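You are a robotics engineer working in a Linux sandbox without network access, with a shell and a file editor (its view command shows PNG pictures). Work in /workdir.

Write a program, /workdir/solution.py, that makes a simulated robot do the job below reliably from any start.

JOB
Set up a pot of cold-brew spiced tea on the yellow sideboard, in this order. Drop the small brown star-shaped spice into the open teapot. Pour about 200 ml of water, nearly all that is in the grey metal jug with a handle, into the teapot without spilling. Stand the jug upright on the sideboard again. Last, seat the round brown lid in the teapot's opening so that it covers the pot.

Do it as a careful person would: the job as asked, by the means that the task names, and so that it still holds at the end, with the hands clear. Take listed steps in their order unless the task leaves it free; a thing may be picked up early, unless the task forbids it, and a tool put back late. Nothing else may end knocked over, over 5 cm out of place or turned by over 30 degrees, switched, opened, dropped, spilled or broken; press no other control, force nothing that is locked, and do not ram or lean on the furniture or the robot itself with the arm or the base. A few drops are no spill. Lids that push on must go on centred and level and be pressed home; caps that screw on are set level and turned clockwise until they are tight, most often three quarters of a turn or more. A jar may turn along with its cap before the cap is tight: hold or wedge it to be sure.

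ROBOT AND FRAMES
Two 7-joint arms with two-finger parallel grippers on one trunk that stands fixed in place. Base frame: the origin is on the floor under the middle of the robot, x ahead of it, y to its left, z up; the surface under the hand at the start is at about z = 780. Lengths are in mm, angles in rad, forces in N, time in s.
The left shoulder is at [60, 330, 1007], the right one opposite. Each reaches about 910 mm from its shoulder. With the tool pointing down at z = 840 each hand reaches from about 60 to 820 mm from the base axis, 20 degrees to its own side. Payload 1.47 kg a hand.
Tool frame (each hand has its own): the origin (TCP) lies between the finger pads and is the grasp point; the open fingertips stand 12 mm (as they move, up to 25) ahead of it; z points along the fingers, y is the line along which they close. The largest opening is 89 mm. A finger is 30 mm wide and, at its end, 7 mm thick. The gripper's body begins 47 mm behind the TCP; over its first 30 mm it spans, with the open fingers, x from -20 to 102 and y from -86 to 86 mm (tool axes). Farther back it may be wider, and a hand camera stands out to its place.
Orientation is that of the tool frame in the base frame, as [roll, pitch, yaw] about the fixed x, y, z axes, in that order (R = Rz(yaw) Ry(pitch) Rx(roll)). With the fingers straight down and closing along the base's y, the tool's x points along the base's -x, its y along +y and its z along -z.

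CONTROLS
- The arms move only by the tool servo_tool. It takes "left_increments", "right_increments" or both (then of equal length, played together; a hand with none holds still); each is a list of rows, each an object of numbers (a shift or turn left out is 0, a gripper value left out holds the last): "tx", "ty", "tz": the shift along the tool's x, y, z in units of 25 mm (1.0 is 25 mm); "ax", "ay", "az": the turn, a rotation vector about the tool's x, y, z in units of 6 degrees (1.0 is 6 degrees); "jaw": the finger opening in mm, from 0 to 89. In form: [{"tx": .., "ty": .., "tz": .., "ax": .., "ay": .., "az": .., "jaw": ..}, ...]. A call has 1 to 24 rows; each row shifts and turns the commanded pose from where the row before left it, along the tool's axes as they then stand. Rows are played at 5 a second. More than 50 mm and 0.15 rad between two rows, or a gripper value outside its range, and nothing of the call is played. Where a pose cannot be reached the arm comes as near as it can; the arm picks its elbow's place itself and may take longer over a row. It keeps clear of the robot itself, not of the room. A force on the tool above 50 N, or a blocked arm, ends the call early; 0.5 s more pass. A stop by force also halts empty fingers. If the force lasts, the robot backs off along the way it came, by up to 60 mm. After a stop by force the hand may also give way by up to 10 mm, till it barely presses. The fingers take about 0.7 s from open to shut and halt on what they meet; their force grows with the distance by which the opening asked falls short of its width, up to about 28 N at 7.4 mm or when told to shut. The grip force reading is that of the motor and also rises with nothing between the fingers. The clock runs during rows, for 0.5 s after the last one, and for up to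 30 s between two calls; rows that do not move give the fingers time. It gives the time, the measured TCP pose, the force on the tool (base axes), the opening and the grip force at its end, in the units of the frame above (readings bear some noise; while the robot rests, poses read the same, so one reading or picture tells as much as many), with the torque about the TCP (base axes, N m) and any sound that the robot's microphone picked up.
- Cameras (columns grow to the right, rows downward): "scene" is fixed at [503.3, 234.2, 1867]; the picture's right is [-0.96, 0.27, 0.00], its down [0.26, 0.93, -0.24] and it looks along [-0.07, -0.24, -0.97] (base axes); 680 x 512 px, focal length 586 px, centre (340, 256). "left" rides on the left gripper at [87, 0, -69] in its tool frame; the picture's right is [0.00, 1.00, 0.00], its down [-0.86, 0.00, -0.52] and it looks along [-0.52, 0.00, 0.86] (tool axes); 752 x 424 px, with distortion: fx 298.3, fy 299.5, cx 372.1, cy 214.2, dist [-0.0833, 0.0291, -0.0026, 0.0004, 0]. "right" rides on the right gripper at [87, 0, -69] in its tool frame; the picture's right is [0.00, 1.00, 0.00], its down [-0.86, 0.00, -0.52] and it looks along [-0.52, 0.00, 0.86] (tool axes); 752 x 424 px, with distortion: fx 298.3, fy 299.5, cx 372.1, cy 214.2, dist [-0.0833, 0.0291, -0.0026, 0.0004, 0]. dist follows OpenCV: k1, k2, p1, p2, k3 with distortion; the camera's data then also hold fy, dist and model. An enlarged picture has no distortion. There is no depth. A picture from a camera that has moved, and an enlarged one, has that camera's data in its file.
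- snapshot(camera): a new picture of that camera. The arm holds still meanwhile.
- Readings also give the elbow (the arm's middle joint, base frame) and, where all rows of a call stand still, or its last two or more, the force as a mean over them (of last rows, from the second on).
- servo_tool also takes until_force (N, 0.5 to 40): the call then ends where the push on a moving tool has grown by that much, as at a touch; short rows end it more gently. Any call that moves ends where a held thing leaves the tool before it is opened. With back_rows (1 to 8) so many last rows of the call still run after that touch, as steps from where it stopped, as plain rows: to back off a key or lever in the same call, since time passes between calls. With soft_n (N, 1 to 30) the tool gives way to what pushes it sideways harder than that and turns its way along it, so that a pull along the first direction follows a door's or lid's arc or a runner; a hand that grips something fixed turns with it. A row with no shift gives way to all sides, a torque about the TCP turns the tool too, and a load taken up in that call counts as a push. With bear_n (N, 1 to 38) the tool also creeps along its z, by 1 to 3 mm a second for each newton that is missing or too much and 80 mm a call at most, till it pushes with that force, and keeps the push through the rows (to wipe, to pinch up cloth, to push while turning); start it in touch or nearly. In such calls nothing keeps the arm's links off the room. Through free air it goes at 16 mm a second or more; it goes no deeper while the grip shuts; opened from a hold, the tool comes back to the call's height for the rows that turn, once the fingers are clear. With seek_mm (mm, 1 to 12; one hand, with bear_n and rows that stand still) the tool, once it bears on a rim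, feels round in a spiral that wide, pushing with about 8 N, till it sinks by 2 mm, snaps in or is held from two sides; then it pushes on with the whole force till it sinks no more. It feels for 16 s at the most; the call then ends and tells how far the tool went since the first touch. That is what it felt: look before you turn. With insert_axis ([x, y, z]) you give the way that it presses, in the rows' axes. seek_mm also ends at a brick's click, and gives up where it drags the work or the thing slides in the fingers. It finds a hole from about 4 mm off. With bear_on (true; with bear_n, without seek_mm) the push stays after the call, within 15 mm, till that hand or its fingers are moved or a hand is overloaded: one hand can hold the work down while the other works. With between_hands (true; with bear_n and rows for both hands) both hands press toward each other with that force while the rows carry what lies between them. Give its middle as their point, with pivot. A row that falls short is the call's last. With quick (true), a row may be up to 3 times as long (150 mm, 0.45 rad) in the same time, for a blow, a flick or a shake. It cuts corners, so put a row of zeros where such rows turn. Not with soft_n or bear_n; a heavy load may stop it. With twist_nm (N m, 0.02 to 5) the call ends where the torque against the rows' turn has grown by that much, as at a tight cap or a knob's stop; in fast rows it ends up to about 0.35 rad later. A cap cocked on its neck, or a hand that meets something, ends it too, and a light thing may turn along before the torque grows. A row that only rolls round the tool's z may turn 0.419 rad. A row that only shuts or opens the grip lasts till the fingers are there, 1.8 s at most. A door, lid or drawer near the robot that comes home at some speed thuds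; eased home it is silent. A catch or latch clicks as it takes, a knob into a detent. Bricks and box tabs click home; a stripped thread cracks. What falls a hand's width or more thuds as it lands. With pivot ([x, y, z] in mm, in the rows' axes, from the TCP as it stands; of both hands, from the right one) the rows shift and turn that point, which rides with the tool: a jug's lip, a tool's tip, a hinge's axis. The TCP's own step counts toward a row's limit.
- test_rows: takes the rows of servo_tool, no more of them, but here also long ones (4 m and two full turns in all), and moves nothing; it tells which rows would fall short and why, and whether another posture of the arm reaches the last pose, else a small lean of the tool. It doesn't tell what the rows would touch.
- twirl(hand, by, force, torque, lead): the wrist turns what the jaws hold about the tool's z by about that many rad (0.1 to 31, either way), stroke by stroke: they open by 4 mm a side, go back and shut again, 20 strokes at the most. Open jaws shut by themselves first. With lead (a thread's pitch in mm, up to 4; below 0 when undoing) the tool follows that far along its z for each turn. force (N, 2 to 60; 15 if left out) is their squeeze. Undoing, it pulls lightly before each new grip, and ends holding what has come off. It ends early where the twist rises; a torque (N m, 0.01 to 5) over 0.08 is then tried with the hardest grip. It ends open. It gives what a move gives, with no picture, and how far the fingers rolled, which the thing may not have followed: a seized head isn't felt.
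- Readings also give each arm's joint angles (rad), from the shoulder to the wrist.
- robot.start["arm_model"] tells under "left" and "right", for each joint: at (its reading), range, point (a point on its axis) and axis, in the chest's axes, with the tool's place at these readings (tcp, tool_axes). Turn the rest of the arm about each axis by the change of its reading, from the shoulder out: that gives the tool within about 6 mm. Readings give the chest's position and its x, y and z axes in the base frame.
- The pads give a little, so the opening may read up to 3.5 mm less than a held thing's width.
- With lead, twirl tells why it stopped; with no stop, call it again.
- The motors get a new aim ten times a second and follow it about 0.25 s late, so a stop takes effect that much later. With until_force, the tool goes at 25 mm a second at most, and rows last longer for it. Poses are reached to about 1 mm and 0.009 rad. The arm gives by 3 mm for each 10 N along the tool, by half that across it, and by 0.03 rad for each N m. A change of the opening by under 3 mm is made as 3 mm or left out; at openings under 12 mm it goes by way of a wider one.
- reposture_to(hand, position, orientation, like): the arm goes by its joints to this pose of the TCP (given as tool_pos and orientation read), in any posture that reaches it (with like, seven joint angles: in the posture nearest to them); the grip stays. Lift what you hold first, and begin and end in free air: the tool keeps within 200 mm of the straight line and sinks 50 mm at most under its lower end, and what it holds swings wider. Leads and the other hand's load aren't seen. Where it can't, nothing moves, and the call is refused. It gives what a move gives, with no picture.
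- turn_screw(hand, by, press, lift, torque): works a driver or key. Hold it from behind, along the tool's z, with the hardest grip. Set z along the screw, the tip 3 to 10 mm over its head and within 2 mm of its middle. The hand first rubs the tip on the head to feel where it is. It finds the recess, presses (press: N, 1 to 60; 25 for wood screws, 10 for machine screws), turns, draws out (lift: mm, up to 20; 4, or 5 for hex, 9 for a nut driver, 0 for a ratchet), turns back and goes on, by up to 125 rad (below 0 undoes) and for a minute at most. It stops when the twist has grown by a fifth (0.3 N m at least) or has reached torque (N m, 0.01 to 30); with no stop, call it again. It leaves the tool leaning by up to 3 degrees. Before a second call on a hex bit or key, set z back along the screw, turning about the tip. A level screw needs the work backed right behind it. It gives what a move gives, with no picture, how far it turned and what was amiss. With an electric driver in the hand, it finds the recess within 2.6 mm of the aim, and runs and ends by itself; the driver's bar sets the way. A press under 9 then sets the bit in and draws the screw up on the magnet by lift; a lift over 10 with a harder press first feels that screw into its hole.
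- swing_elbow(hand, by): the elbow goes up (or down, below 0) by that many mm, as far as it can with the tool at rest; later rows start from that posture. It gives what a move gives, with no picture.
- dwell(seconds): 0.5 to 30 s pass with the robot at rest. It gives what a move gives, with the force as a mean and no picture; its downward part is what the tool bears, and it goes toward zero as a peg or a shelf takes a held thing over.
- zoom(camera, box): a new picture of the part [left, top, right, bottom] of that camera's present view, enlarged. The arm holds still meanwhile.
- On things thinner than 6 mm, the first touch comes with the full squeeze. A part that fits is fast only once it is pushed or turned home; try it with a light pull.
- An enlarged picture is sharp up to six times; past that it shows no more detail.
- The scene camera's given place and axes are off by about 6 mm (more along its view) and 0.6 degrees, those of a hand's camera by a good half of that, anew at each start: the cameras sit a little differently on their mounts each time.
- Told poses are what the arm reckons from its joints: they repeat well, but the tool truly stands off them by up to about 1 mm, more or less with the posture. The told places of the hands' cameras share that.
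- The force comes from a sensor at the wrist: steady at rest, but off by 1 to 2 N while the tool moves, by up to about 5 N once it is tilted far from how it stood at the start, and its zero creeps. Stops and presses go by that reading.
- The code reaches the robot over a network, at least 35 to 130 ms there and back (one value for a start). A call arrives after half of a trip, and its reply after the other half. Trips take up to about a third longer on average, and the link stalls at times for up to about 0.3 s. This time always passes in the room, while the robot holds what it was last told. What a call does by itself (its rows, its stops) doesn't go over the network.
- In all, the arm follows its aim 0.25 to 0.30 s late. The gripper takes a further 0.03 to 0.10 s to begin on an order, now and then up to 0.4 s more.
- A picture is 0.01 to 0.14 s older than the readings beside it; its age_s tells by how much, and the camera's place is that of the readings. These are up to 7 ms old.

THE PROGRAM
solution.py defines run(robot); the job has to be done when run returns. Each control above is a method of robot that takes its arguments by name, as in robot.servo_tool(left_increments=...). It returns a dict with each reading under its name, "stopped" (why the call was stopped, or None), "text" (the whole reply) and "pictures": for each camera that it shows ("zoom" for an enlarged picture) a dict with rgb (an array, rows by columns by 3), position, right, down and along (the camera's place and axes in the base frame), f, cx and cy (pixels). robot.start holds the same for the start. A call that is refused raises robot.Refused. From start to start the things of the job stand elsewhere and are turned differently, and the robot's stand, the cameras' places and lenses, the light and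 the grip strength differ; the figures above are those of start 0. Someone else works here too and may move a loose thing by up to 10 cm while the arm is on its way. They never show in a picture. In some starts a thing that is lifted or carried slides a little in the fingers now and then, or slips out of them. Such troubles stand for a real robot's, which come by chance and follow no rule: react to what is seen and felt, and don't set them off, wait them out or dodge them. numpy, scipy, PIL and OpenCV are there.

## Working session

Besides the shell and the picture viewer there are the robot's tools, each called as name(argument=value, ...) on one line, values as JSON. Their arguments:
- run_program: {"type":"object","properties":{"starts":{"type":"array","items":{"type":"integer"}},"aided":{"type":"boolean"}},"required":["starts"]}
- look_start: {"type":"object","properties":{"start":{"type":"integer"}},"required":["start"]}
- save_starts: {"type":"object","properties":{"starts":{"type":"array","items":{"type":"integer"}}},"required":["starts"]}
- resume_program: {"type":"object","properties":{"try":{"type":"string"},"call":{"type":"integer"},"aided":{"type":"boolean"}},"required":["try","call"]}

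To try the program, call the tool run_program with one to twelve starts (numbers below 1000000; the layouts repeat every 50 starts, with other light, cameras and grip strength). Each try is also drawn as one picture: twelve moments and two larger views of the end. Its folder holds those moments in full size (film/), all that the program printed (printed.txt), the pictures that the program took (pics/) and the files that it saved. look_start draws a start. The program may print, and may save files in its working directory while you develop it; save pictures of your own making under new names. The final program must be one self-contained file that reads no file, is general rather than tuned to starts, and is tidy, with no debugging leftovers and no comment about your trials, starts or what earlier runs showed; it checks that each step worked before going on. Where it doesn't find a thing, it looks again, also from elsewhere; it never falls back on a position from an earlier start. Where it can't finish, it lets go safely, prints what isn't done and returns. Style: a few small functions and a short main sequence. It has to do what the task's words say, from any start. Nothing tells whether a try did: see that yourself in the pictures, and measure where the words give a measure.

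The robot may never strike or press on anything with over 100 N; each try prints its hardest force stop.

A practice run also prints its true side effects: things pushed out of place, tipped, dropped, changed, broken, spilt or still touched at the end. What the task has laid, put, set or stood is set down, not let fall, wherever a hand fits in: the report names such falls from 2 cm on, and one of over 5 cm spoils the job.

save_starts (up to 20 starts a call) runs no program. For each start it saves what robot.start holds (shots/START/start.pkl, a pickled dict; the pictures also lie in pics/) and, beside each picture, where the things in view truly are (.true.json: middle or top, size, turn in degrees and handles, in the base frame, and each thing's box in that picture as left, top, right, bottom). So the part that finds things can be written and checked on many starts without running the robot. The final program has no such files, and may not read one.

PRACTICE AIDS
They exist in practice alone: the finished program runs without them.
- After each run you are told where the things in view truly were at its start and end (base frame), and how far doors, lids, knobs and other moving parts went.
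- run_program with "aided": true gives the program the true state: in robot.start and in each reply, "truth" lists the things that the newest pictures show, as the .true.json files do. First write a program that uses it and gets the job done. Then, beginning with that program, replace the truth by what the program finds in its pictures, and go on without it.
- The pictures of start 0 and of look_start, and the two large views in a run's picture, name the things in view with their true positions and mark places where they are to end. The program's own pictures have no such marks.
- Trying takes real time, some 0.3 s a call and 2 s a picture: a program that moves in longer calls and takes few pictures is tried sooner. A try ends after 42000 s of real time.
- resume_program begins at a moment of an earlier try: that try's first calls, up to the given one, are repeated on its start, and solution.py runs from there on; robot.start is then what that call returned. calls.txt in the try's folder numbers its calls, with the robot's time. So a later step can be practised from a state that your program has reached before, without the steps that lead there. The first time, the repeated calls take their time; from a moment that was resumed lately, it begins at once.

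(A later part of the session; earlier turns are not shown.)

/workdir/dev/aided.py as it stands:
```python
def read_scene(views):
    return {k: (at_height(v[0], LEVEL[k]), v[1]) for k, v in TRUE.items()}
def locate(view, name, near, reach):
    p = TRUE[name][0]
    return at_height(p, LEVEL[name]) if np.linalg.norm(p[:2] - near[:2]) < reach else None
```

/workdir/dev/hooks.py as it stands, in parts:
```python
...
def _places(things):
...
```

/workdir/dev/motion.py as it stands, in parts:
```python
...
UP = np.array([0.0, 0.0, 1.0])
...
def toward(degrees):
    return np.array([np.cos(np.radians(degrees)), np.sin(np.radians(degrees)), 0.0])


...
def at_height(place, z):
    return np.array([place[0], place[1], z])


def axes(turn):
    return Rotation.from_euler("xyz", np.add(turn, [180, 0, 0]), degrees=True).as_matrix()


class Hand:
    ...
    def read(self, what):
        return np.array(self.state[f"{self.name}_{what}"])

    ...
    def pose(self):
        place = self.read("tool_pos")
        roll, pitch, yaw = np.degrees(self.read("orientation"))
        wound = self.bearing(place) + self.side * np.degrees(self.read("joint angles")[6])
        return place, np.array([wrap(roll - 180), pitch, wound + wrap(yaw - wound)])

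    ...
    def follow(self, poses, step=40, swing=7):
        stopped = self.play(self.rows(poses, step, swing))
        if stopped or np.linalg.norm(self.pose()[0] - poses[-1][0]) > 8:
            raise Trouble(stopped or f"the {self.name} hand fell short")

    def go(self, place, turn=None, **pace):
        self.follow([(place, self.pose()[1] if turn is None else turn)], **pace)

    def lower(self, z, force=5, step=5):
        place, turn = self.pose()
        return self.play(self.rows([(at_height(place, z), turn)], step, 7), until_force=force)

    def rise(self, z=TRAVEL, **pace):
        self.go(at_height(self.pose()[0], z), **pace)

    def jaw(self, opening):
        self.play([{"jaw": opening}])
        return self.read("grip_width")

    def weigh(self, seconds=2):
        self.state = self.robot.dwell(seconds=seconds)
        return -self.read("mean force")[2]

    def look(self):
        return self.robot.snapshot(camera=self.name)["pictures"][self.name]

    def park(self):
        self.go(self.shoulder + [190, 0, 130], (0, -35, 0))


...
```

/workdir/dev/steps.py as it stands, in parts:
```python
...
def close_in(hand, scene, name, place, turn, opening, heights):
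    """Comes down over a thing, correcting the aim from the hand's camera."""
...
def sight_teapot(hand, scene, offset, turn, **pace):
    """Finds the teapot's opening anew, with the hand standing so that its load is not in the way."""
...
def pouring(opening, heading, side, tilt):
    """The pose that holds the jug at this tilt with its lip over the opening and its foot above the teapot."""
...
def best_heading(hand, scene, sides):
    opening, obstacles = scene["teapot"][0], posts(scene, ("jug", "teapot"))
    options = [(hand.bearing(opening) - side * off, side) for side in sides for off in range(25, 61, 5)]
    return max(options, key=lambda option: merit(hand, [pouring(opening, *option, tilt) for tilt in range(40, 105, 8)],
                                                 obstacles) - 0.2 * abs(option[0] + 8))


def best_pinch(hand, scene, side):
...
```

View /tmp/a.png

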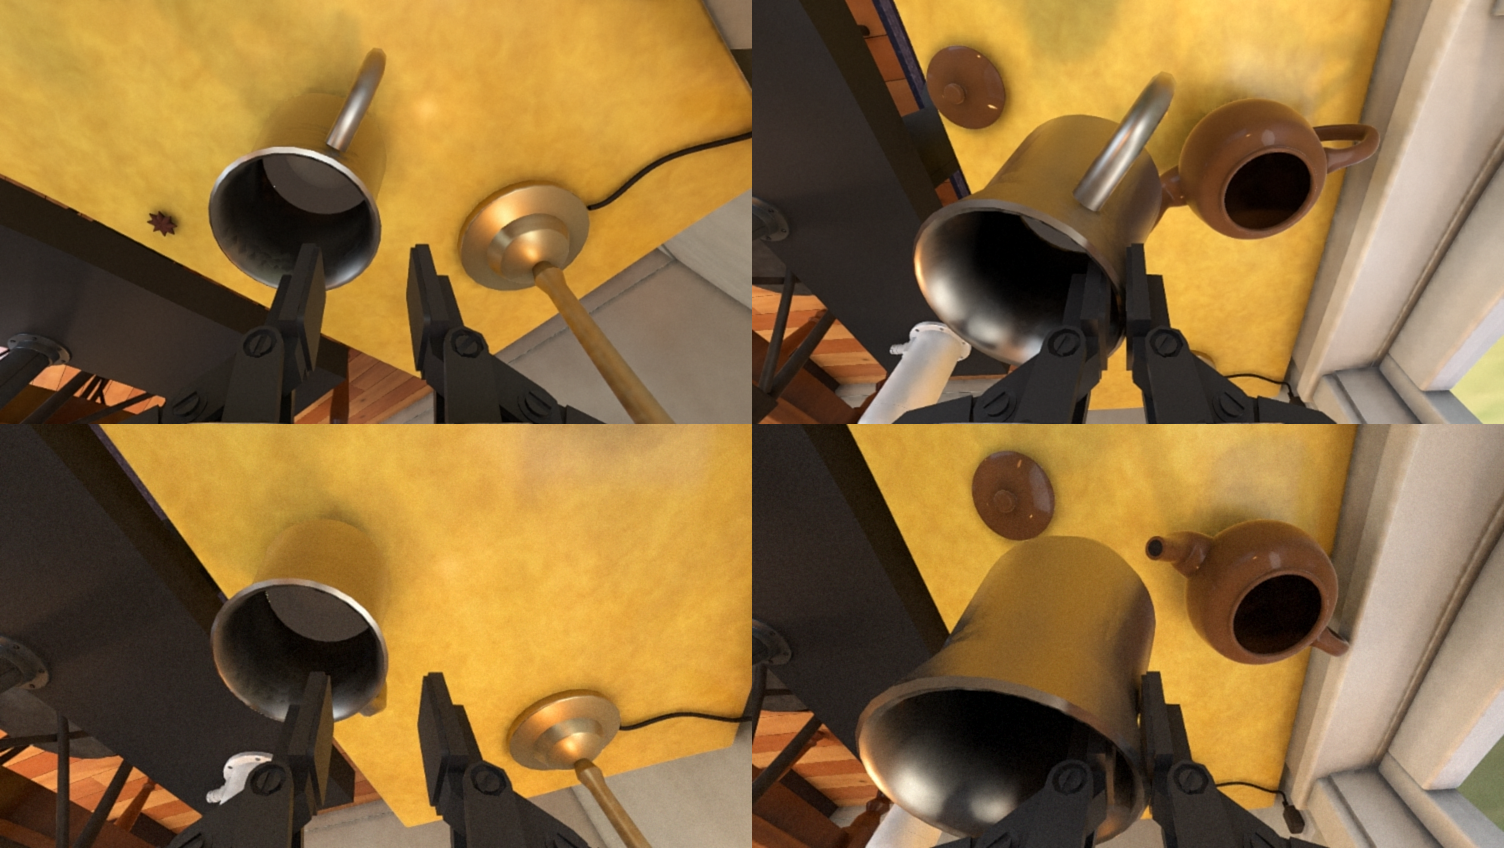

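```bash
cd /workdir && cat > solution.py <<'EOF'
import numpy as np
def run(robot):
    def show(tag, s):
        j = [t for t in robot.snapshot(camera='right')['truth'] if 'jug' in t['name']][0]
        print(tag, 't', s['t'], s['right_tool_pos'], 'F', s['right_contact_force'], 'T', s['right_wrist_torque'], 'w', s['right_grip_width'], s['right_gripper_force'], 'jug', j['centre'], j['yaw'], j['tilt'], 'rel z', round(j['centre'][2] - s['right_tool_pos'][2], 1), s['stopped'])
    show('start', robot.dwell(seconds=0.5))
    show('shut', robot.servo_tool(right_increments=[{'jaw': 0}]))
    for i in range(4): show('up5', robot.servo_tool(right_increments=[{'tz': -0.2}]))
    for i in range(5): show('up30', robot.servo_tool(right_increments=[{'tz': -0.6}] * 2))
    for i in range(6): show('side', robot.servo_tool(right_increments=[{'ty': 0.6 * (-1) ** (i + 1)}] * 6))
EOF
```

```text
(no output)
```

resume_program(try="runs/018_start12", call=12, aided=true)

```text
start 12: the program ran to its end; ended at 50 s after 34 calls; force stops 0; side effects: pewter jug is still touched; picture: runs/019_start12/film.png
truly, at the start (base frame, mm): star anise middle [339.0, -101.0, 784.0], turned 118.0 degrees; teapot middle [623.0, 34.0, 839.0], turned 14.0 degrees; pewter jug middle [539.0, -193.0, 850.0], turned 8.0 degrees; yellow sideboard top top [555.0, 255.0, 780.0], turned -90.0 degrees; teapot lid middle [337.0, 142.0, 800.0], turned 17.0 degrees; parsley plant middle [500.0, 280.0, 889.0], turned -90.0 degrees; right buffet lamp middle [560.0, -420.0, 1180.0], turned 180.0 degrees
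truly, at the end (base frame, mm): star anise middle [339.0, -101.0, 784.0], turned 118.0 degrees; teapot middle [623.0, 34.0, 839.0], turned 14.0 degrees; pewter jug middle [541.0, -202.0, 1001.0], turned 8.0 degrees; teapot lid middle [337.0, 142.0, 800.0], turned 17.0 degrees; right buffet lamp middle [560.0, -420.0, 1180.0], turned 180.0 degrees; parsley plant middle [500.0, 280.0, 889.0], turned -90.0 degrees; yellow sideboard ring drawer middle [461.0, -282.0, 664.0], slid to 0.0 (shut 0.0, open 323.0); right buffet lamp cord middle [719.0, -473.0, 786.0]; fruit bowl middle [480.0, 500.0, 816.0], turned -90.0 degrees; right buffet lamp plug middle [797.0, -500.0, 840.0], turned -90.0 degrees
truly, parts that move: yellow sideboard ring drawer slides from 0 (shut) to 323 (open) mm: 0 at the start, 0 to 0 on the way, 0 at the end
start t 28.0 [539.2, -225.9, 901.3] F [0.2, 0.2, -0.2] T [-0.03, 0.03, 0.0] w 36.0 0.1 jug [539.0, -193.0, 850.0] 8.0 0 rel z -51.3 None
shut t 29.3 [539.6, -225.6, 901.8] F [1.6, 1.5, 1.4] T [0.18, 0.15, -0.11] w 10.5 28.0 jug [536.0, -193.0, 851.0] 13.0 0 rel z -50.8 None
up5 t 30.2 [538.5, -225.7, 902.6] F [0.1, 0.1, -6.3] T [-0.21, -0.07, 0.02] w 10.5 27.6 jug [536.0, -194.0, 851.0] 14.0 1 rel z -51.6 None
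up5 t 31.1 [539.3, -225.9, 909.1] F [0.2, -0.2, -7.2] T [-0.16, -0.05, 0.0] w 10.5 27.8 jug [536.0, -195.0, 857.0] 14.0 2 rel z -52.1 None
up5 t 32.0 [538.9, -224.2, 918.6] F [-1.5, 1.4, 3.3] T [0.49, 0.53, 0.03] w 8.7 27.7 jug [538.0, -196.0, 853.0] 10.0 4 rel z -65.6 None
up5 t 32.9 [538.9, -224.8, 919.8] F [-0.7, 1.4, -2.0] T [0.3, 0.23, -0.02] w 8.4 27.8 jug [538.0, -198.0, 854.0] 10.0 5 rel z -65.8 None
up30 t 34.0 [539.3, -226.2, 951.4] F [0.2, 0.3, -6.7] T [-0.16, -0.08, 0.0] w 8.4 27.8 jug [540.0, -202.0, 884.0] 10.0 9 rel z -67.4 None
up30 t 35.1 [539.6, -226.3, 981.6] F [0.1, 0.1, -7.2] T [-0.16, -0.08, 0.0] w 8.4 28.1 jug [541.0, -202.0, 914.0] 10.0 9 rel z -67.6 None
up30 t 36.2 [539.6, -225.7, 1011.0] F [-0.1, -0.2, -7.3] T [-0.11, -0.1, 0.0] w 8.4 28.0 jug [541.0, -201.0, 944.0] 10.0 9 rel z -67.0 None
up30 t 37.3 [539.5, -226.0, 1041.4] F [0.0, -0.2, -7.2] T [-0.11, -0.1, 0.0] w 8.4 28.4 jug [541.0, -202.0, 974.0] 10.0 9 rel z -67.4 None
up30 t 38.4 [539.7, -224.9, 1070.9] F [0.1, 0.1, -6.9] T [-0.14, -0.09, 0.0] w 8.4 27.3 jug [541.0, -201.0, 1004.0] 10.0 9 rel z -66.9 None
side t 40.3 [484.1, -155.0, 1070.8] F [0.7, -0.5, -7.1] T [-0.11, -0.05, 0.0] w 8.4 28.1 jug [485.0, -131.0, 1003.0] 10.0 9 rel z -67.8 None
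side t 42.2 [539.7, -225.6, 1070.9] F [0.0, -0.2, -7.2] T [-0.1, -0.08, 0.01] w 7.8 27.6 jug [541.0, -202.0, 1001.0] 8.0 9 rel z -69.9 None
side t 44.1 [483.9, -154.9, 1071.1] F [0.1, 0.1, -7.1] T [-0.15, -0.07, 0.0] w 7.8 27.6 jug [485.0, -131.0, 1001.0] 8.0 9 rel z -70.1 None
side t 46.0 [539.4, -225.6, 1071.1] F [0.1, -0.1, -6.7] T [-0.12, -0.08, 0.0] w 7.8 28.1 jug [541.0, -202.0, 1000.0] 8.0 9 rel z -71.1 None
side t 47.9 [484.1, -154.6, 1071.2] F [0.0, 0.0, -6.8] T [-0.15, -0.11, 0.0] w 7.8 27.6 jug [485.0, -131.0, 1001.0] 8.0 9 rel z -70.2 None
side t 49.8 [539.7, -225.9, 1070.9] F [-0.1, -0.4, -7.0] T [-0.07, -0.13, 0.0] w 7.8 28.1 jug [541.0, -202.0, 1001.0] 8.0 9 rel z -69.9 None
```

```bash
cd /workdir && cat dev/motion.py dev/steps.py dev/hooks.py dev/aided.py > solution.py; cat >> solution.py <<'EOF'

def project(pic, P):
    P = np.atleast_2d(P) - pic['position']; z = P @ pic['along']
    return np.stack([pic['cx'] + pic['f'] * (P @ pic['right']) / z, pic['cy'] + pic['f'] * (P @ pic['down']) / z], -1)

def run(robot):
    from PIL import Image
    hands = [Hand(robot, "left"), Hand(robot, "right")]
    for hand in hands: hand.park()
    hand.look(); scene = read_scene(None)
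    heading, side = best_heading(hand, scene, (1, -1))
    place, turn = best_pinch(hand, scene, side)
    place = close_in(hand, scene, "jug", place, turn, 36, (70,))
    hand.lower(place[2], force=6, step=20)
    print(hand.jaw(0)); hand.rise(step=15)
    opening, _ = sight_teapot(hand, scene, [-30, 130 * side, 155], (0, 0, heading + 90 * side), step=20, swing=5)
    P = lambda t: pouring(opening, heading, side, t)
    hand.follow([P(t) for t in range(10, 61, 5)], step=15, swing=3)
    L = hands[0]; lt = (0, 44, 90); cam = opening + [30, 320, 70]
    L.jaw(89); L.go(at_height(cam - axes(lt) @ [87, 0, -69], 1100), lt); L.go(cam - axes(lt) @ [87, 0, -69], lt)
    u = project(L.look(), opening + [15, 0, 25])[0]; box = [int(u[0] - 100), int(u[1] - 60), int(u[0] + 100), int(u[1] + 60)]
    print('ready', hand.read('grip_width'))
    for k, t in enumerate(range(66, 105, 4)):
        hand.follow([P(t - 2), P(t)], step=5, swing=0.7)
        Image.fromarray(robot.zoom(camera='left', box=box)['pictures']['zoom']['rgb'][::-1, ::-1]).save(f'side{k}.png')
    hand.weigh(2)
    hand.follow([P(t) for t in range(100, 39, -10)], step=20, swing=4)
    Image.fromarray(robot.zoom(camera='left', box=box)['pictures']['zoom']['rgb'][::-1, ::-1]).save(f'side_end.png')
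    print(hand.read('grip_width'))
EOF
```

```text
(no output)
```

run_program(starts=[17], aided=true)

```text
start 17: the program ran to its end; ended at 70 s after 43 calls; force stops 0; side effects: pewter jug tipped; pewter jug is still touched; picture: runs/020_start17/film.png
truly, at the start (base frame, mm): star anise middle [394.0, 182.0, 784.0], turned -12.0 degrees; teapot middle [496.0, -74.0, 839.0], turned -90.0 degrees; pewter jug middle [270.0, -138.0, 850.0], turned -82.0 degrees; yellow sideboard top top [455.0, 255.0, 780.0], turned -90.0 degrees; teapot lid middle [246.0, 118.0, 800.0], turned -16.0 degrees; right buffet lamp middle [460.0, -420.0, 1180.0], turned 180.0 degrees; parsley plant middle [400.0, 280.0, 889.0], turned -90.0 degrees
truly, at the end (base frame, mm): star anise middle [394.0, 182.0, 784.0], turned -12.0 degrees; teapot middle [496.0, -74.0, 839.0], turned -90.0 degrees; pewter jug middle [539.0, -103.0, 996.0], turned -80.0 degrees; teapot lid middle [246.0, 118.0, 800.0], turned -16.0 degrees; parsley plant middle [400.0, 280.0, 889.0], turned -90.0 degrees; right buffet lamp middle [460.0, -420.0, 1180.0], turned 180.0 degrees; yellow sideboard linen drawer middle [362.0, 255.0, 664.0], slid to 0.0 (shut 0.0, open 323.0); chive plant middle [600.0, 500.0, 885.0], turned -90.0 degrees; fruit bowl middle [380.0, 500.0, 816.0], turned -90.0 degrees
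truly, parts that move: yellow sideboard ring drawer slides from 0 (shut) to 323 (open) mm: 0 at the start, 0 to 0 on the way, 0 at the end; yellow sideboard linen drawer slides from 0 (shut) to 323 (open) mm: 0 at the start, 0 to 0 on the way, 0 at the end
10.5
   [truth] jug [ 266.7 -114.7  921. ] -> [ 337.1  -14.5 1073. ] yaw -82.0 -73.0 tilt 1 t 28.7
   [truth] jug [ 337.1  -14.5 1073. ] -> [ 586.8  -89.5 1060. ] yaw -73.0 -87.0 tilt 61 t 40.6
ready 10.5
10.0
```

```bash
cd /workdir && cat runs/020_start17/calls.txt | tr '\n' ';'; python - <<'EOF'
import numpy as np,cv2
from PIL import Image
fs=[f'runs/020_start17/side{k}.png' for k in list(range(10))]+['runs/020_start17/side_end.png']
ims=[cv2.resize(np.array(Image.open(f).convert('RGB')),(600,340)) for f in fs]; ims.append(ims[0]*0)
Image.fromarray(np.vstack([np.hstack(ims[i:i+3]) for i in range(0,12,3)])).save('/tmp/a.png')
EOF
```

```text
1 5.4 s servo_tool;2 6.6 s servo_tool;3 11.9 s servo_tool;4 13.1 s servo_tool;5 13.2 s snapshot;6 14.4 s servo_tool;7 17.2 s servo_tool;8 18.4 s servo_tool;9 18.4 s snapshot;10 19.2 s servo_tool;11 22.6 s servo_tool;12 23.9 s servo_tool;13 26.7 s servo_tool;14 28.7 s servo_tool;15 28.7 s snapshot;16 34.2 s servo_tool;17 35.0 s servo_tool;18 39.2 s servo_tool;19 40.6 s servo_tool;20 40.6 s snapshot;21 43.2 s servo_tool;22 43.3 s zoom;23 45.3 s servo_tool;24 45.4 s zoom;25 47.4 s servo_tool;26 47.4 s zoom;27 49.5 s servo_tool;28 49.5 s zoom;29 51.7 s servo_tool;30 51.8 s zoom;31 54.0 s servo_tool;32 54.1 s zoom;33 56.1 s servo_tool;34 56.2 s zoom;35 58.4 s servo_tool;36 58.4 s zoom;37 60.6 s servo_tool;38 60.7 s zoom;39 62.7 s servo_tool;40 62.8 s zoom;41 65.6 s dwell;42 69.9 s servo_tool;43 70.0 s zoom;
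```

View /tmp/a.png

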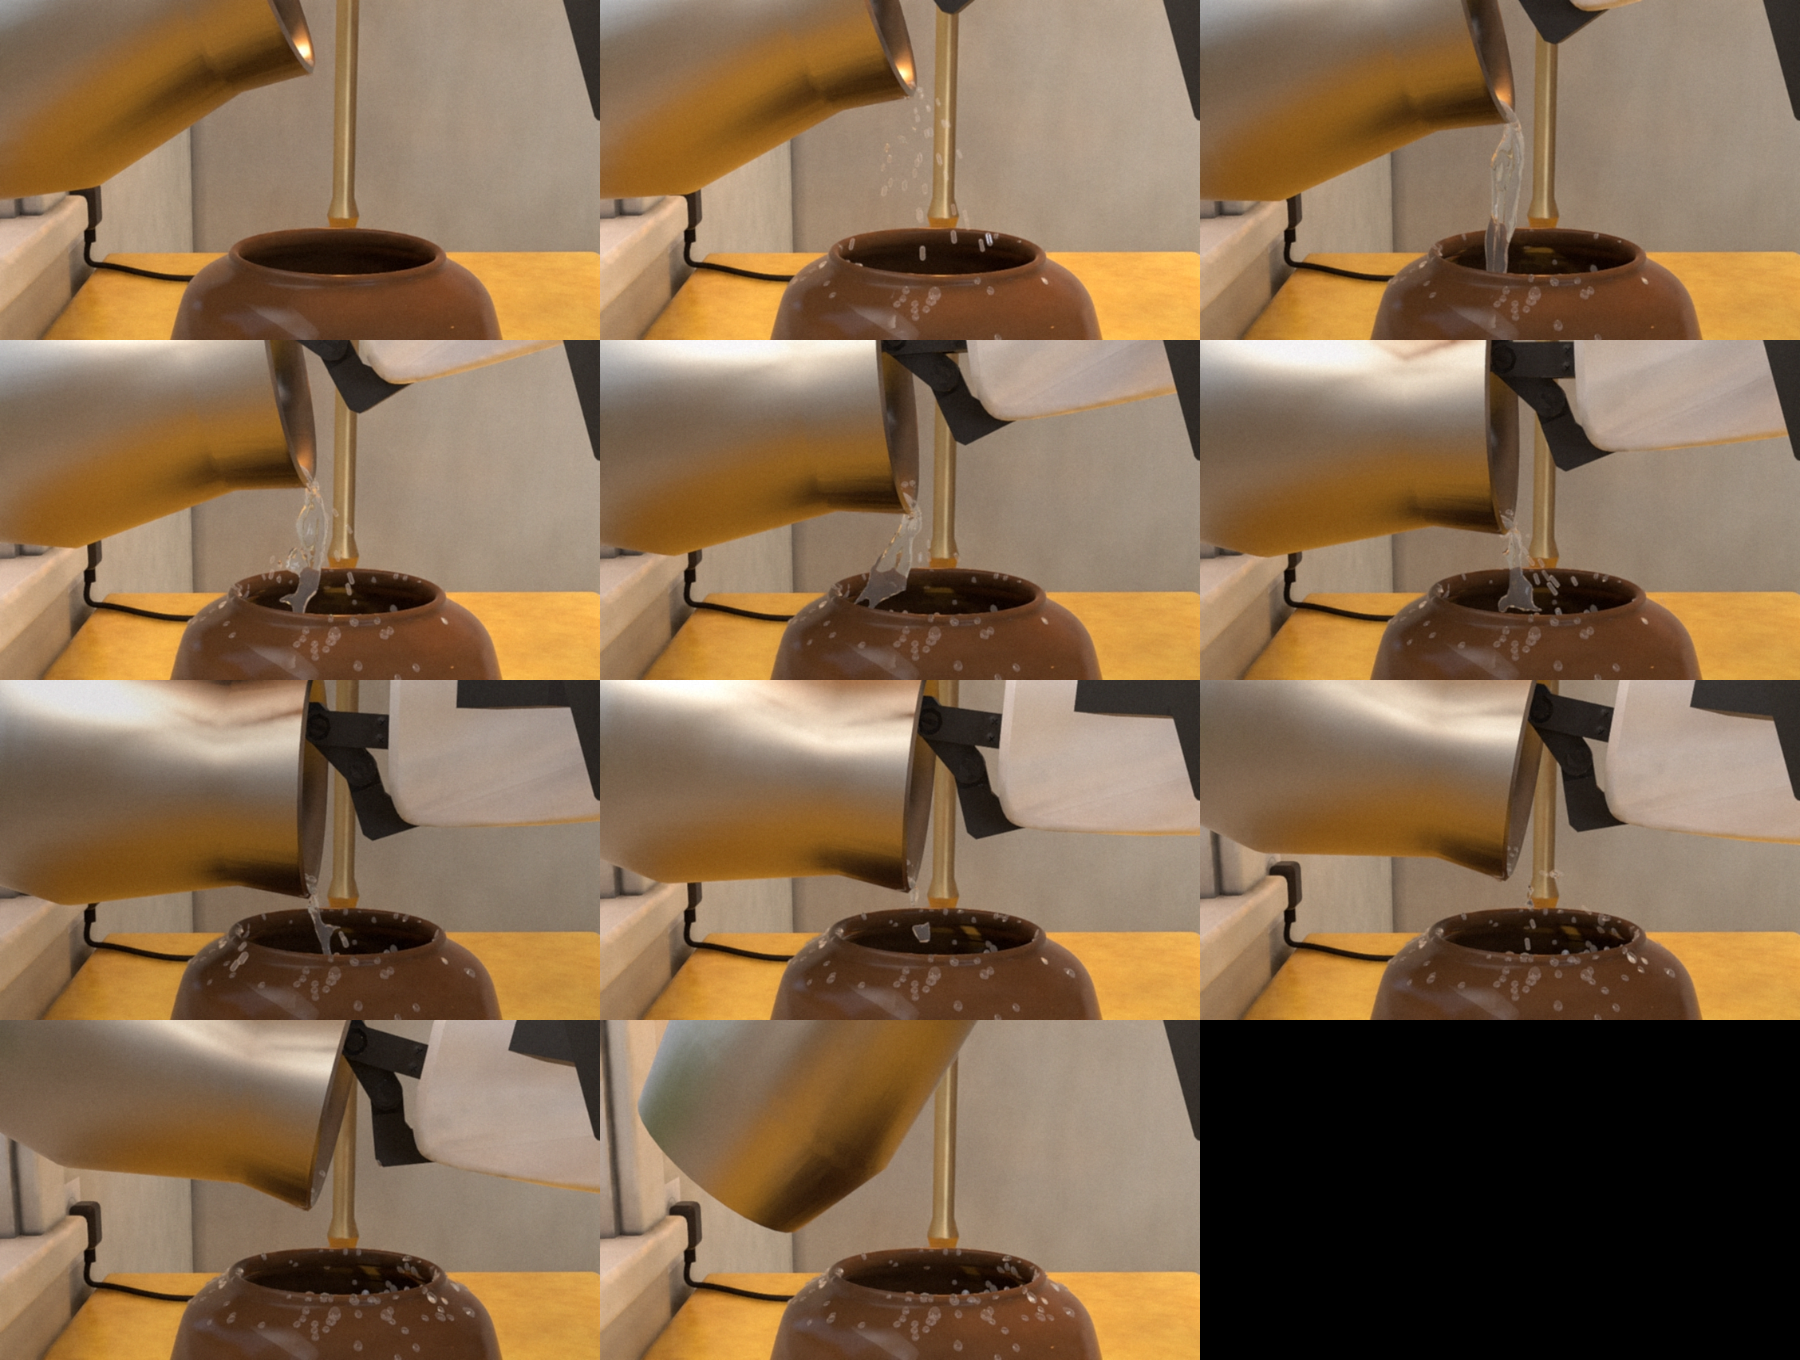

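```bash
cd /workdir && cat dev/motion.py dev/steps.py dev/hooks.py dev/aided.py > solution.py; cat >> solution.py <<'EOF'

def run(robot):
    hands = [Hand(robot, "left"), Hand(robot, "right")]
    for hand in hands: hand.park()
    def show(tag):
        j = _places(robot.snapshot(camera='right')['truth'])['jug']; p, t = hand.pose()
        print(tag, 't', hand.state['t'], 'w', hand.read('grip_width'), 'F', hand.read('contact_force'), 'rel', (j[0] - p) @ axes(t), 'tilt', j[2])
    for depth in (32, 26, 38, 20, 32):
        hand.look(); scene = read_scene(None)
        place, turn = best_pinch(hand, scene, 1); place[2] = 921 - depth
        hand.jaw(36); hand.go(place + 80 * UP, turn)
        print('depth', depth, hand.lower(place[2], force=6, step=20))
        hand.jaw(0); show(' shut')
        hand.rise(place[2] + 60, step=15); show(' up')
        w = hand.read('grip_width')
        for i in range(4):
            hand.go(place + [0, 50 * ((i + 1) % 2), 60 + 60 * ((i + 1) % 2)], turn, step=6)
            if abs(hand.read('grip_width') - w) > 0.2 or i == 3: show(f' move {i}'); w = hand.read('grip_width')
        hand.lower(place[2] - 10, force=5, step=5); print('  down at', hand.pose()[0][2] - place[2]); hand.jaw(36); hand.rise(1000)
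    hand.park()
EOF
```

```text
(no output)
```

run_program(starts=[17,12], aided=true)

```text
start 17: the program ran to its end; ended at 155 s after 85 calls; force stops 0; side effects: none; picture: runs/021_start17/film.png
truly, at the start (base frame, mm): star anise middle [394.0, 182.0, 784.0], turned -12.0 degrees; teapot middle [496.0, -74.0, 839.0], turned -90.0 degrees; pewter jug middle [270.0, -138.0, 850.0], turned -82.0 degrees; yellow sideboard top top [455.0, 255.0, 780.0], turned -90.0 degrees; teapot lid middle [246.0, 118.0, 800.0], turned -16.0 degrees; right buffet lamp middle [460.0, -420.0, 1180.0], turned 180.0 degrees; parsley plant middle [400.0, 280.0, 889.0], turned -90.0 degrees
truly, at the end (base frame, mm): star anise middle [394.0, 182.0, 784.0], turned -12.0 degrees; teapot middle [496.0, -74.0, 839.0], turned -90.0 degrees; pewter jug middle [262.0, -109.0, 850.0], turned -107.0 degrees; yellow sideboard top top [455.0, 255.0, 780.0], turned -90.0 degrees; teapot lid middle [246.0, 118.0, 800.0], turned -16.0 degrees; right buffet lamp middle [460.0, -420.0, 1180.0], turned 180.0 degrees; parsley plant middle [400.0, 280.0, 889.0], turned -90.0 degrees; fruit bowl middle [380.0, 500.0, 816.0], turned -90.0 degrees
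truly, parts that move: yellow sideboard ring drawer slides from 0 (shut) to 323 (open) mm: 0 at the start, 0 to 0 on the way, 0 at the end; yellow sideboard linen drawer slides from 0 (shut) to 323 (open) mm: 0 at the start, 0 to 0 on the way, 0 at the end
depth 32 None
 shut t 22.1 w 10.0 F [0.2 0.1 0.1] rel [  3.7 -40.2 -34.4] tilt 4
 up t 23.8 w 10.0 F [-0.1  0.  -6.9] rel [  4.6 -39.7 -34.1] tilt 4
 move 3 t 36.8 w 10.0 F [-0.2 -0.1 -6.8] rel [  3.9 -40.2 -35.1] tilt 4
  down at -0.2999999999999545
   [truth] jug [ 266.7 -114.7  921. ] -> [ 266.2 -108.5  921. ] yaw -82.0 -88.0 tilt 0 t 42.6
depth 26 None
 shut t 49.2 w 10.5 F [0.1 0.3 0.4] rel [  3.9 -37.5 -27.7] tilt 2
 up t 50.9 w 10.5 F [ 0.1  0.2 -7. ] rel [  3.8 -38.5 -27.6] tilt 2
 move 3 t 64.3 w 10.5 F [-0.2  0.  -6.8] rel [  4.1 -38.8 -27.9] tilt 2
  down at -0.5
   [truth] jug [ 266.2 -108.5  921. ] -> [ 267.6 -104.6  921. ] yaw -88.0 -94.0 tilt 0 t 70.3
depth 38 None
 shut t 76.9 w 8.8 F [-1.6  0.9  0.2] rel [  4.2 -41.9 -41.1] tilt 7
 up t 78.5 w 8.8 F [ 0.1  0.2 -7. ] rel [  4.7 -41.2 -41.2] tilt 7
 move 3 t 92.2 w 8.8 F [ 0.   0.1 -6.8] rel [  4.  -41.7 -41.9] tilt 7
  down at -0.20000000000004547
   [truth] jug [ 267.6 -104.6  921. ] -> [264.3 -95.7 921. ] yaw -94.0 -98.0 tilt 0 t 98.0
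depth 20 None
 shut t 104.6 w 10.8 F [-0.2  0.3  0. ] rel [  3.4 -37.2 -19.9] tilt 0
 up t 106.2 w 10.5 F [-0.1  0.2 -7. ] rel [  3.5 -36.7 -20. ] tilt 1
 move 3 t 119.4 w 10.5 F [ 0.   0.3 -6.6] rel [  4.1 -36.4 -20.6] tilt 1
  down at 0.6000000000000227
   [truth] jug [264.3 -95.7 921. ] -> [268.3 -94.1 921. ] yaw -98.0 -103.0 tilt 0 t 125.2
depth 32 None
 shut t 131.6 w 10.0 F [0.  0.1 0.4] rel [  4.2 -39.6 -34.1] tilt 4
 up t 133.1 w 10.0 F [ 0.2  0.2 -6.7] rel [  4.  -40.2 -34.8] tilt 4
 move 3 t 146.8 w 10.0 F [-0.3 -0.2 -7.3] rel [  4.3 -40.  -34.3] tilt 4
  down at -0.10000000000002274

start 12: the program ran to its end; ended at 159 s after 85 calls; force stops 0; side effects: none; picture: runs/021_start12/film.png
truly, at the start (base frame, mm): star anise middle [339.0, -101.0, 784.0], turned 118.0 degrees; teapot middle [623.0, 34.0, 839.0], turned 14.0 degrees; pewter jug middle [539.0, -193.0, 850.0], turned 8.0 degrees; yellow sideboard top top [555.0, 255.0, 780.0], turned -90.0 degrees; teapot lid middle [337.0, 142.0, 800.0], turned 17.0 degrees; parsley plant middle [500.0, 280.0, 889.0], turned -90.0 degrees; right buffet lamp middle [560.0, -420.0, 1180.0], turned 180.0 degrees
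truly, at the end (base frame, mm): star anise middle [339.0, -101.0, 784.0], turned 118.0 degrees; teapot middle [623.0, 34.0, 839.0], turned 14.0 degrees; pewter jug middle [512.0, -207.0, 850.0], turned 32.0 degrees; yellow sideboard top top [555.0, 255.0, 780.0], turned -90.0 degrees; teapot lid middle [337.0, 142.0, 800.0], turned 17.0 degrees; parsley plant middle [500.0, 280.0, 889.0], turned -90.0 degrees; right buffet lamp middle [560.0, -420.0, 1180.0], turned 180.0 degrees; fruit bowl middle [480.0, 500.0, 816.0], turned -90.0 degrees
truly, parts that move: yellow sideboard ring drawer slides from 0 (shut) to 323 (open) mm: 0 at the start, 0 to 0 on the way, 0 at the end
depth 32 None
 shut t 22.1 w 9.9 F [ 0.9 -1.   0. ] rel [ -4.6 -39.9 -32.5] tilt 3
 up t 23.6 w 6.8 F [ 0.1  0.7 -7. ] rel [ -5.9 -29.   12.4] tilt 9
 move 3 t 38.5 w 6.8 F [ 0.1  0.1 -6.6] rel [ -6.3 -29.1  12. ] tilt 9
  down at 49.799999999999955
   [truth] jug [ 515.7 -196.3  921. ] -> [ 515.5 -215.2  921. ] yaw 8.0 3.0 tilt 0 t 42.1
depth 26 None
 shut t 49.3 w 10.5 F [ 0.1 -0.6  0.4] rel [ -4.8 -38.2 -27.5] tilt 1
 up t 51.0 w 10.5 F [-0.3 -0.2 -7.1] rel [ -4.3 -37.7 -26.9] tilt 1
 move 3 t 64.5 w 10.5 F [ 0.   0.  -7.2] rel [ -3.3 -38.9 -27.4] tilt 2
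  down at -0.10000000000002274
depth 38 None
 shut t 77.8 w 8.7 F [-1.9 -0.4 -0.1] rel [ -5.2 -42.  -41.7] tilt 7
 up t 79.5 w 8.7 F [ 0.  -0.2 -6.9] rel [ -4.7 -40.7 -42. ] tilt 7
 move 3 t 93.7 w 8.7 F [-0.1 -0.3 -7.1] rel [ -6.  -40.8 -40.2] tilt 7
  down at 0.39999999999997726
   [truth] jug [ 511.8 -214.7  921. ] -> [ 498.9 -215.   921. ] yaw 9.0 20.0 tilt 0 t 99.7
depth 20 None
 shut t 106.6 w 10.5 F [1.  1.6 0.8] rel [ -3.7 -37.  -20.2] tilt 0
 up t 108.1 w 10.5 F [ 0.2  0.1 -7.4] rel [ -3.2 -36.5 -19.5] tilt 1
 move 3 t 122.0 w 10.5 F [ 0.1  0.1 -6.7] rel [ -3.7 -36.7 -20. ] tilt 1
  down at 0.7999999999999545
depth 32 None
 shut t 134.9 w 9.9 F [ 1.1 -0.6 -0.1] rel [ -4.  -39.8 -34.5] tilt 4
 up t 136.4 w 9.9 F [-0.4  0.2 -7.3] rel [ -4.4 -40.2 -34.5] tilt 4
 move 3 t 149.9 w 9.9 F [ 0.   0.1 -7.2] rel [ -4.3 -40.6 -34. ] tilt 4
  down at 0.10000000000002274
```

```bash
cd /workdir && tail -n 60 runs/021_start*/printed.txt
```

```text
==> runs/021_start12/printed.txt <==
depth 32 None
 shut t 22.1 w 9.9 F [ 0.9 -1.   0. ] rel [ -4.6 -39.9 -32.5] tilt 3
 up t 23.6 w 6.8 F [ 0.1  0.7 -7. ] rel [ -5.9 -29.   12.4] tilt 9
 move 3 t 38.5 w 6.8 F [ 0.1  0.1 -6.6] rel [ -6.3 -29.1  12. ] tilt 9
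  down at 49.799999999999955
   [truth] jug [ 515.7 -196.3  921. ] -> [ 515.5 -215.2  921. ] yaw 8.0 3.0 tilt 0 t 42.1
depth 26 None
 shut t 49.3 w 10.5 F [ 0.1 -0.6  0.4] rel [ -4.8 -38.2 -27.5] tilt 1
 up t 51.0 w 10.5 F [-0.3 -0.2 -7.1] rel [ -4.3 -37.7 -26.9] tilt 1
 move 3 t 64.5 w 10.5 F [ 0.   0.  -7.2] rel [ -3.3 -38.9 -27.4] tilt 2
  down at -0.10000000000002274
depth 38 None
 shut t 77.8 w 8.7 F [-1.9 -0.4 -0.1] rel [ -5.2 -42.  -41.7] tilt 7
 up t 79.5 w 8.7 F [ 0.  -0.2 -6.9] rel [ -4.7 -40.7 -42. ] tilt 7
 move 3 t 93.7 w 8.7 F [-0.1 -0.3 -7.1] rel [ -6.  -40.8 -40.2] tilt 7
  down at 0.39999999999997726
   [truth] jug [ 511.8 -214.7  921. ] -> [ 498.9 -215.   921. ] yaw 9.0 20.0 tilt 0 t 99.7
depth 20 None
 shut t 106.6 w 10.5 F [1.  1.6 0.8] rel [ -3.7 -37.  -20.2] tilt 0
 up t 108.1 w 10.5 F [ 0.2  0.1 -7.4] rel [ -3.2 -36.5 -19.5] tilt 1
 move 3 t 122.0 w 10.5 F [ 0.1  0.1 -6.7] rel [ -3.7 -36.7 -20. ] tilt 1
  down at 0.7999999999999545
depth 32 None
 shut t 134.9 w 9.9 F [ 1.1 -0.6 -0.1] rel [ -4.  -39.8 -34.5] tilt 4
 up t 136.4 w 9.9 F [-0.4  0.2 -7.3] rel [ -4.4 -40.2 -34.5] tilt 4
 move 3 t 149.9 w 9.9 F [ 0.   0.1 -7.2] rel [ -4.3 -40.6 -34. ] tilt 4
  down at 0.10000000000002274

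==> runs/021_start17/printed.txt <==
depth 32 None
 shut t 22.1 w 10.0 F [0.2 0.1 0.1] rel [  3.7 -40.2 -34.4] tilt 4
 up t 23.8 w 10.0 F [-0.1  0.  -6.9] rel [  4.6 -39.7 -34.1] tilt 4
 move 3 t 36.8 w 10.0 F [-0.2 -0.1 -6.8] rel [  3.9 -40.2 -35.1] tilt 4
  down at -0.2999999999999545
   [truth] jug [ 266.7 -114.7  921. ] -> [ 266.2 -108.5  921. ] yaw -82.0 -88.0 tilt 0 t 42.6
depth 26 None
 shut t 49.2 w 10.5 F [0.1 0.3 0.4] rel [  3.9 -37.5 -27.7] tilt 2
 up t 50.9 w 10.5 F [ 0.1  0.2 -7. ] rel [  3.8 -38.5 -27.6] tilt 2
 move 3 t 64.3 w 10.5 F [-0.2  0.  -6.8] rel [  4.1 -38.8 -27.9] tilt 2
  down at -0.5
   [truth] jug [ 266.2 -108.5  921. ] -> [ 267.6 -104.6  921. ] yaw -88.0 -94.0 tilt 0 t 70.3
depth 38 None
 shut t 76.9 w 8.8 F [-1.6  0.9  0.2] rel [  4.2 -41.9 -41.1] tilt 7
 up t 78.5 w 8.8 F [ 0.1  0.2 -7. ] rel [  4.7 -41.2 -41.2] tilt 7
 move 3 t 92.2 w 8.8 F [ 0.   0.1 -6.8] rel [  4.  -41.7 -41.9] tilt 7
  down at -0.20000000000004547
   [truth] jug [ 267.6 -104.6  921. ] -> [264.3 -95.7 921. ] yaw -94.0 -98.0 tilt 0 t 98.0
depth 20 None
 shut t 104.6 w 10.8 F [-0.2  0.3  0. ] rel [  3.4 -37.2 -19.9] tilt 0
 up t 106.2 w 10.5 F [-0.1  0.2 -7. ] rel [  3.5 -36.7 -20. ] tilt 1
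 move 3 t 119.4 w 10.5 F [ 0.   0.3 -6.6] rel [  4.1 -36.4 -20.6] tilt 1
  down at 0.6000000000000227
   [truth] jug [264.3 -95.7 921. ] -> [268.3 -94.1 921. ] yaw -98.0 -103.0 tilt 0 t 125.2
depth 32 None
 shut t 131.6 w 10.0 F [0.  0.1 0.4] rel [  4.2 -39.6 -34.1] tilt 4
 up t 133.1 w 10.0 F [ 0.2  0.2 -6.7] rel [  4.  -40.2 -34.8] tilt 4
 move 3 t 146.8 w 10.0 F [-0.3 -0.2 -7.3] rel [  4.3 -40.  -34.3] tilt 4
  down at -0.10000000000002274
```

```bash
cd /workdir && python - <<'EOF'
import numpy as np
for wall in (2.0,3.0):
    zs=[0,42,114,141]; rs=np.array([39,48,37.7,42.3])-wall
    g=np.arange(-50,50,0.5)+.25; z=np.arange(wall+1,141,0.5)+.25
    X,Y,Z=np.meshgrid(g,g,z,indexing='ij'); ins=np.hypot(X,Y)<np.interp(Z,zs,rs)
    x,zz=X[ins],Z[ins]
    out=[]
    for th in range(62,104,4):
        t=np.radians(th); h=-x*np.sin(t)+zz*np.cos(t)
        top=max(-rs[k]*np.sin(t)+zs[k]*np.cos(t) for k in (2,3))
        out.append((th,round((h<top).sum()*.125/1000)))
    print(wall,out); print([(l,round((zz<l).sum()*.125/1000)) for l in range(34,52,2)])
EOF
```

```text
2.0 [(62, 335), (66, 274), (70, 214), (74, 158), (78, 107), (82, 68), (86, 41), (90, 21), (94, 7), (98, 3), (102, 4)]
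[(34, 164), (36, 176), (38, 189), (40, 202), (42, 215), (44, 228), (46, 241), (48, 254), (50, 267)]
3.0 [(62, 324), (66, 265), (70, 207), (74, 153), (78, 104), (82, 66), (86, 41), (90, 21), (94, 7), (98, 3), (102, 4)]
[(34, 152), (36, 164), (38, 176), (40, 188), (42, 201), (44, 213), (46, 226), (48, 238), (50, 250)]
```

```bash
cd /workdir && cat > dev/pourtest.py <<'EOF'

def pouring(opening, heading, side, tilt, dip=-18, aim=(0, 0)):
    turn = np.array([-side * tilt, 0, heading + 90 * side])
    up = max(141 * np.cos(np.radians(tilt)) + dip, np.interp(tilt, [92, 104], [14, 24]))
    return opening + aim[0] * toward(heading) + aim[1] * toward(heading + 90) + up * UP - axes(turn) @ [0, -79 * side, -20], turn

def run(robot):
    from PIL import Image
    s = robot.dwell(seconds=0.5); s['arm_model'] = {'right': {'point': [[60, -330, 0]]}}; robot.start.update(s)
    hand = Hand(robot, 'right')
    opening, heading, side = np.array([496, -77.7, 899]), -10, 1
    P = lambda t: pouring(opening, heading, side, t, DIP, AIM)
    hand.go(*P(62), step=10, swing=2)
    w0 = hand.weigh(2)
    hand.follow([P(t) for t in np.linspace(62, TOP, N + 1)[1:]], step=10, swing=3)
    hand.weigh(1.5)
    Image.fromarray(robot.zoom(camera='left', box=[250, 130, 450, 250])['pictures']['zoom']['rgb'][::-1, ::-1]).save(f'side.png')
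    hand.follow([P(t) for t in np.linspace(TOP, 62, 9)[1:]], step=20, swing=6)
    print(DIP, AIM, N, TOP, 'poured', w0 - hand.weigh(2), hand.read('grip_width'))
    Image.fromarray(robot.zoom(camera='left', box=[250, 130, 450, 250])['pictures']['zoom']['rgb'][::-1, ::-1]).save(f'side_end.png')
EOF
mk(){ (cat dev/motion.py dev/pourtest.py; echo "$1") > solution.py; }; mk "DIP, AIM, N, TOP = -18, (-3, 0), 24, 90"; cat runs/020_start17/pics/*zoom.json | head -30
```

```text
{"position": [525.3, 242.1, 968.8], "right": [1.0, 0.0016, 0.0079], "down": [-0.0073, -0.2523, 0.9676], "along": [0.0035, -0.9676, -0.2523], "f": 1029.2, "cx": 426.5, "cy": 90.6, "age_s": 0.037}{"position": [525.3, 242.1, 968.8], "right": [1.0, 0.0015, 0.0079], "down": [-0.0073, -0.2523, 0.9676], "along": [0.0034, -0.9676, -0.2523], "f": 1029.2, "cx": 426.5, "cy": 90.6, "age_s": 0.043}{"position": [525.3, 242.1, 968.8], "right": [1.0, 0.0015, 0.0079], "down": [-0.0073, -0.2524, 0.9676], "along": [0.0035, -0.9676, -0.2523], "f": 1029.2, "cx": 426.5, "cy": 90.6, "age_s": 0.028}{"position": [525.2, 242.1, 968.8], "right": [1.0, 0.0015, 0.008], "down": [-0.0074, -0.2524, 0.9676], "along": [0.0035, -0.9676, -0.2523], "f": 1029.2, "cx": 426.5, "cy": 90.6, "age_s": 0.043}{"position": [525.3, 242.1, 968.8], "right": [1.0, 0.0016, 0.0079], "down": [-0.0073, -0.2523, 0.9676], "along": [0.0035, -0.9676, -0.2523], "f": 1029.2, "cx": 426.5, "cy": 90.6, "age_s": 0.048}{"position": [525.2, 242.1, 968.8], "right": [1.0, 0.0015, 0.0079], "down": [-0.0073, -0.2524, 0.9676], "along": [0.0035, -0.9676, -0.2523], "f": 1029.2, "cx": 426.5, "cy": 90.6, "age_s": 0.052}{"position": [525.2, 242.1, 968.8], "right": [1.0, 0.0015, 0.008], "down": [-0.0073, -0.2524, 0.9676], "along": [0.0035, -0.9676, -0.2523], "f": 1029.2, "cx": 426.5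, "cy": 90.6, "age_s": 0.024}{"position": [525.2, 242.1, 968.8], "right": [1.0, 0.0015, 0.0079], "down": [-0.0073, -0.2523, 0.9676], "along": [0.0035, -0.9676, -0.2523], "f": 1029.2, "cx": 426.5, "cy": 90.6, "age_s": 0.029}{"position": [525.2, 242.1, 968.8], "right": [1.0, 0.0015, 0.008], "down": [-0.0074, -0.2524, 0.9676], "along": [0.0035, -0.9676, -0.2524], "f": 1029.2, "cx": 426.5, "cy": 90.6, "age_s": 0.047}{"position": [525.2, 242.1, 968.8], "right": [1.0, 0.0015, 0.008], "down": [-0.0074, -0.2523, 0.9676], "along": [0.0034, -0.9676, -0.2523], "f": 1029.2, "cx": 426.5, "cy": 90.6, "age_s": 0.052}{"position": [525.2, 242.1, 968.8], "right": [1.0, 0.0015, 0.0079], "down": [-0.0073, -0.2523, 0.9676], "along": [0.0035, -0.9676, -0.2523], "f": 1029.2, "cx": 426.5, "cy": 90.6, "age_s": 0.045}
```

resume_program(try="runs/020_start17", call=19, aided=true)

```text
start 17: the program ran to its end; ended at 58 s after 9 calls; force stops 0; side effects: pewter jug tipped; pewter jug is still touched; picture: runs/022_start17/film.png
truly, at the start (base frame, mm): star anise middle [394.0, 182.0, 784.0], turned -12.0 degrees; teapot middle [496.0, -74.0, 839.0], turned -90.0 degrees; pewter jug middle [270.0, -138.0, 850.0], turned -82.0 degrees; yellow sideboard top top [455.0, 255.0, 780.0], turned -90.0 degrees; teapot lid middle [246.0, 118.0, 800.0], turned -16.0 degrees; right buffet lamp middle [460.0, -420.0, 1180.0], turned 180.0 degrees; parsley plant middle [400.0, 280.0, 889.0], turned -90.0 degrees
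truly, at the end (base frame, mm): star anise middle [394.0, 182.0, 784.0], turned -12.0 degrees; teapot middle [496.0, -74.0, 839.0], turned -90.0 degrees; pewter jug middle [577.0, -110.0, 960.0], turned -88.0 degrees; teapot lid middle [246.0, 118.0, 800.0], turned -16.0 degrees; parsley plant middle [400.0, 280.0, 889.0], turned -90.0 degrees; right buffet lamp middle [460.0, -420.0, 1180.0], turned 180.0 degrees; yellow sideboard linen drawer middle [362.0, 255.0, 664.0], slid to 0.0 (shut 0.0, open 323.0); chive plant middle [600.0, 500.0, 885.0], turned -90.0 degrees; fruit bowl middle [380.0, 500.0, 816.0], turned -90.0 degrees; yellow sideboard ring drawer middle [361.0, -282.0, 664.0], slid to 0.0 (shut 0.0, open 323.0)
truly, parts that move: yellow sideboard ring drawer slides from 0 (shut) to 323 (open) mm: 0 at the start, 0 to 0 on the way, 0 at the end; yellow sideboard linen drawer slides from 0 (shut) to 323 (open) mm: 0 at the start, 0 to 0 on the way, 0 at the end
-18 (-3, 0) 24 90 poured 1.8499999999999996 10.5
```

```bash
cd /workdir; (cat dev/motion.py dev/pourtest.py; echo "DIP, AIM, N, TOP = 8, (-3, 0), 24, 90") > solution.py
```

```text
(no output)
```

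resume_program(try="runs/020_start17", call=19, aided=true)

```text
start 17: the program ran to its end; ended at 58 s after 9 calls; force stops 0; side effects: pewter jug tipped; pewter jug is still touched; picture: runs/023_start17/film.png
truly, at the start (base frame, mm): star anise middle [394.0, 182.0, 784.0], turned -12.0 degrees; teapot middle [496.0, -74.0, 839.0], turned -90.0 degrees; pewter jug middle [270.0, -138.0, 850.0], turned -82.0 degrees; yellow sideboard top top [455.0, 255.0, 780.0], turned -90.0 degrees; teapot lid middle [246.0, 118.0, 800.0], turned -16.0 degrees; right buffet lamp middle [460.0, -420.0, 1180.0], turned 180.0 degrees; parsley plant middle [400.0, 280.0, 889.0], turned -90.0 degrees
truly, at the end (base frame, mm): star anise middle [394.0, 182.0, 784.0], turned -12.0 degrees; teapot middle [496.0, -74.0, 839.0], turned -90.0 degrees; pewter jug middle [577.0, -111.0, 986.0], turned -88.0 degrees; teapot lid middle [246.0, 118.0, 800.0], turned -16.0 degrees; parsley plant middle [400.0, 280.0, 889.0], turned -90.0 degrees; right buffet lamp middle [460.0, -420.0, 1180.0], turned 180.0 degrees; yellow sideboard linen drawer middle [362.0, 255.0, 664.0], slid to 0.0 (shut 0.0, open 323.0); chive plant middle [600.0, 500.0, 885.0], turned -90.0 degrees; right buffet lamp pull chain middle [416.0, -420.0, 1247.0], slid to -0.0 (shut 0.0, open 18.0); fruit bowl middle [380.0, 500.0, 816.0], turned -90.0 degrees
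truly, parts that move: yellow sideboard linen drawer slides from 0 (shut) to 323 (open) mm: 0 at the start, 0 to 0 on the way, 0 at the end; right buffet lamp pull chain slides from 0 (shut) to 18 (open) mm: -0 at the start, -0 to -0 on the way, -0 at the end; yellow sideboard ring drawer slides from 0 (shut) to 323 (open) mm: 0 at the start, 0 to 0 on the way, 0 at the end
8 (-3, 0) 24 90 poured 1.8699999999999992 10.5
```

```bash
cd /workdir; (cat dev/motion.py dev/pourtest.py; echo "DIP, AIM, N, TOP = -18, (17, 0), 24, 90") > solution.py
```

```text
(no output)
```

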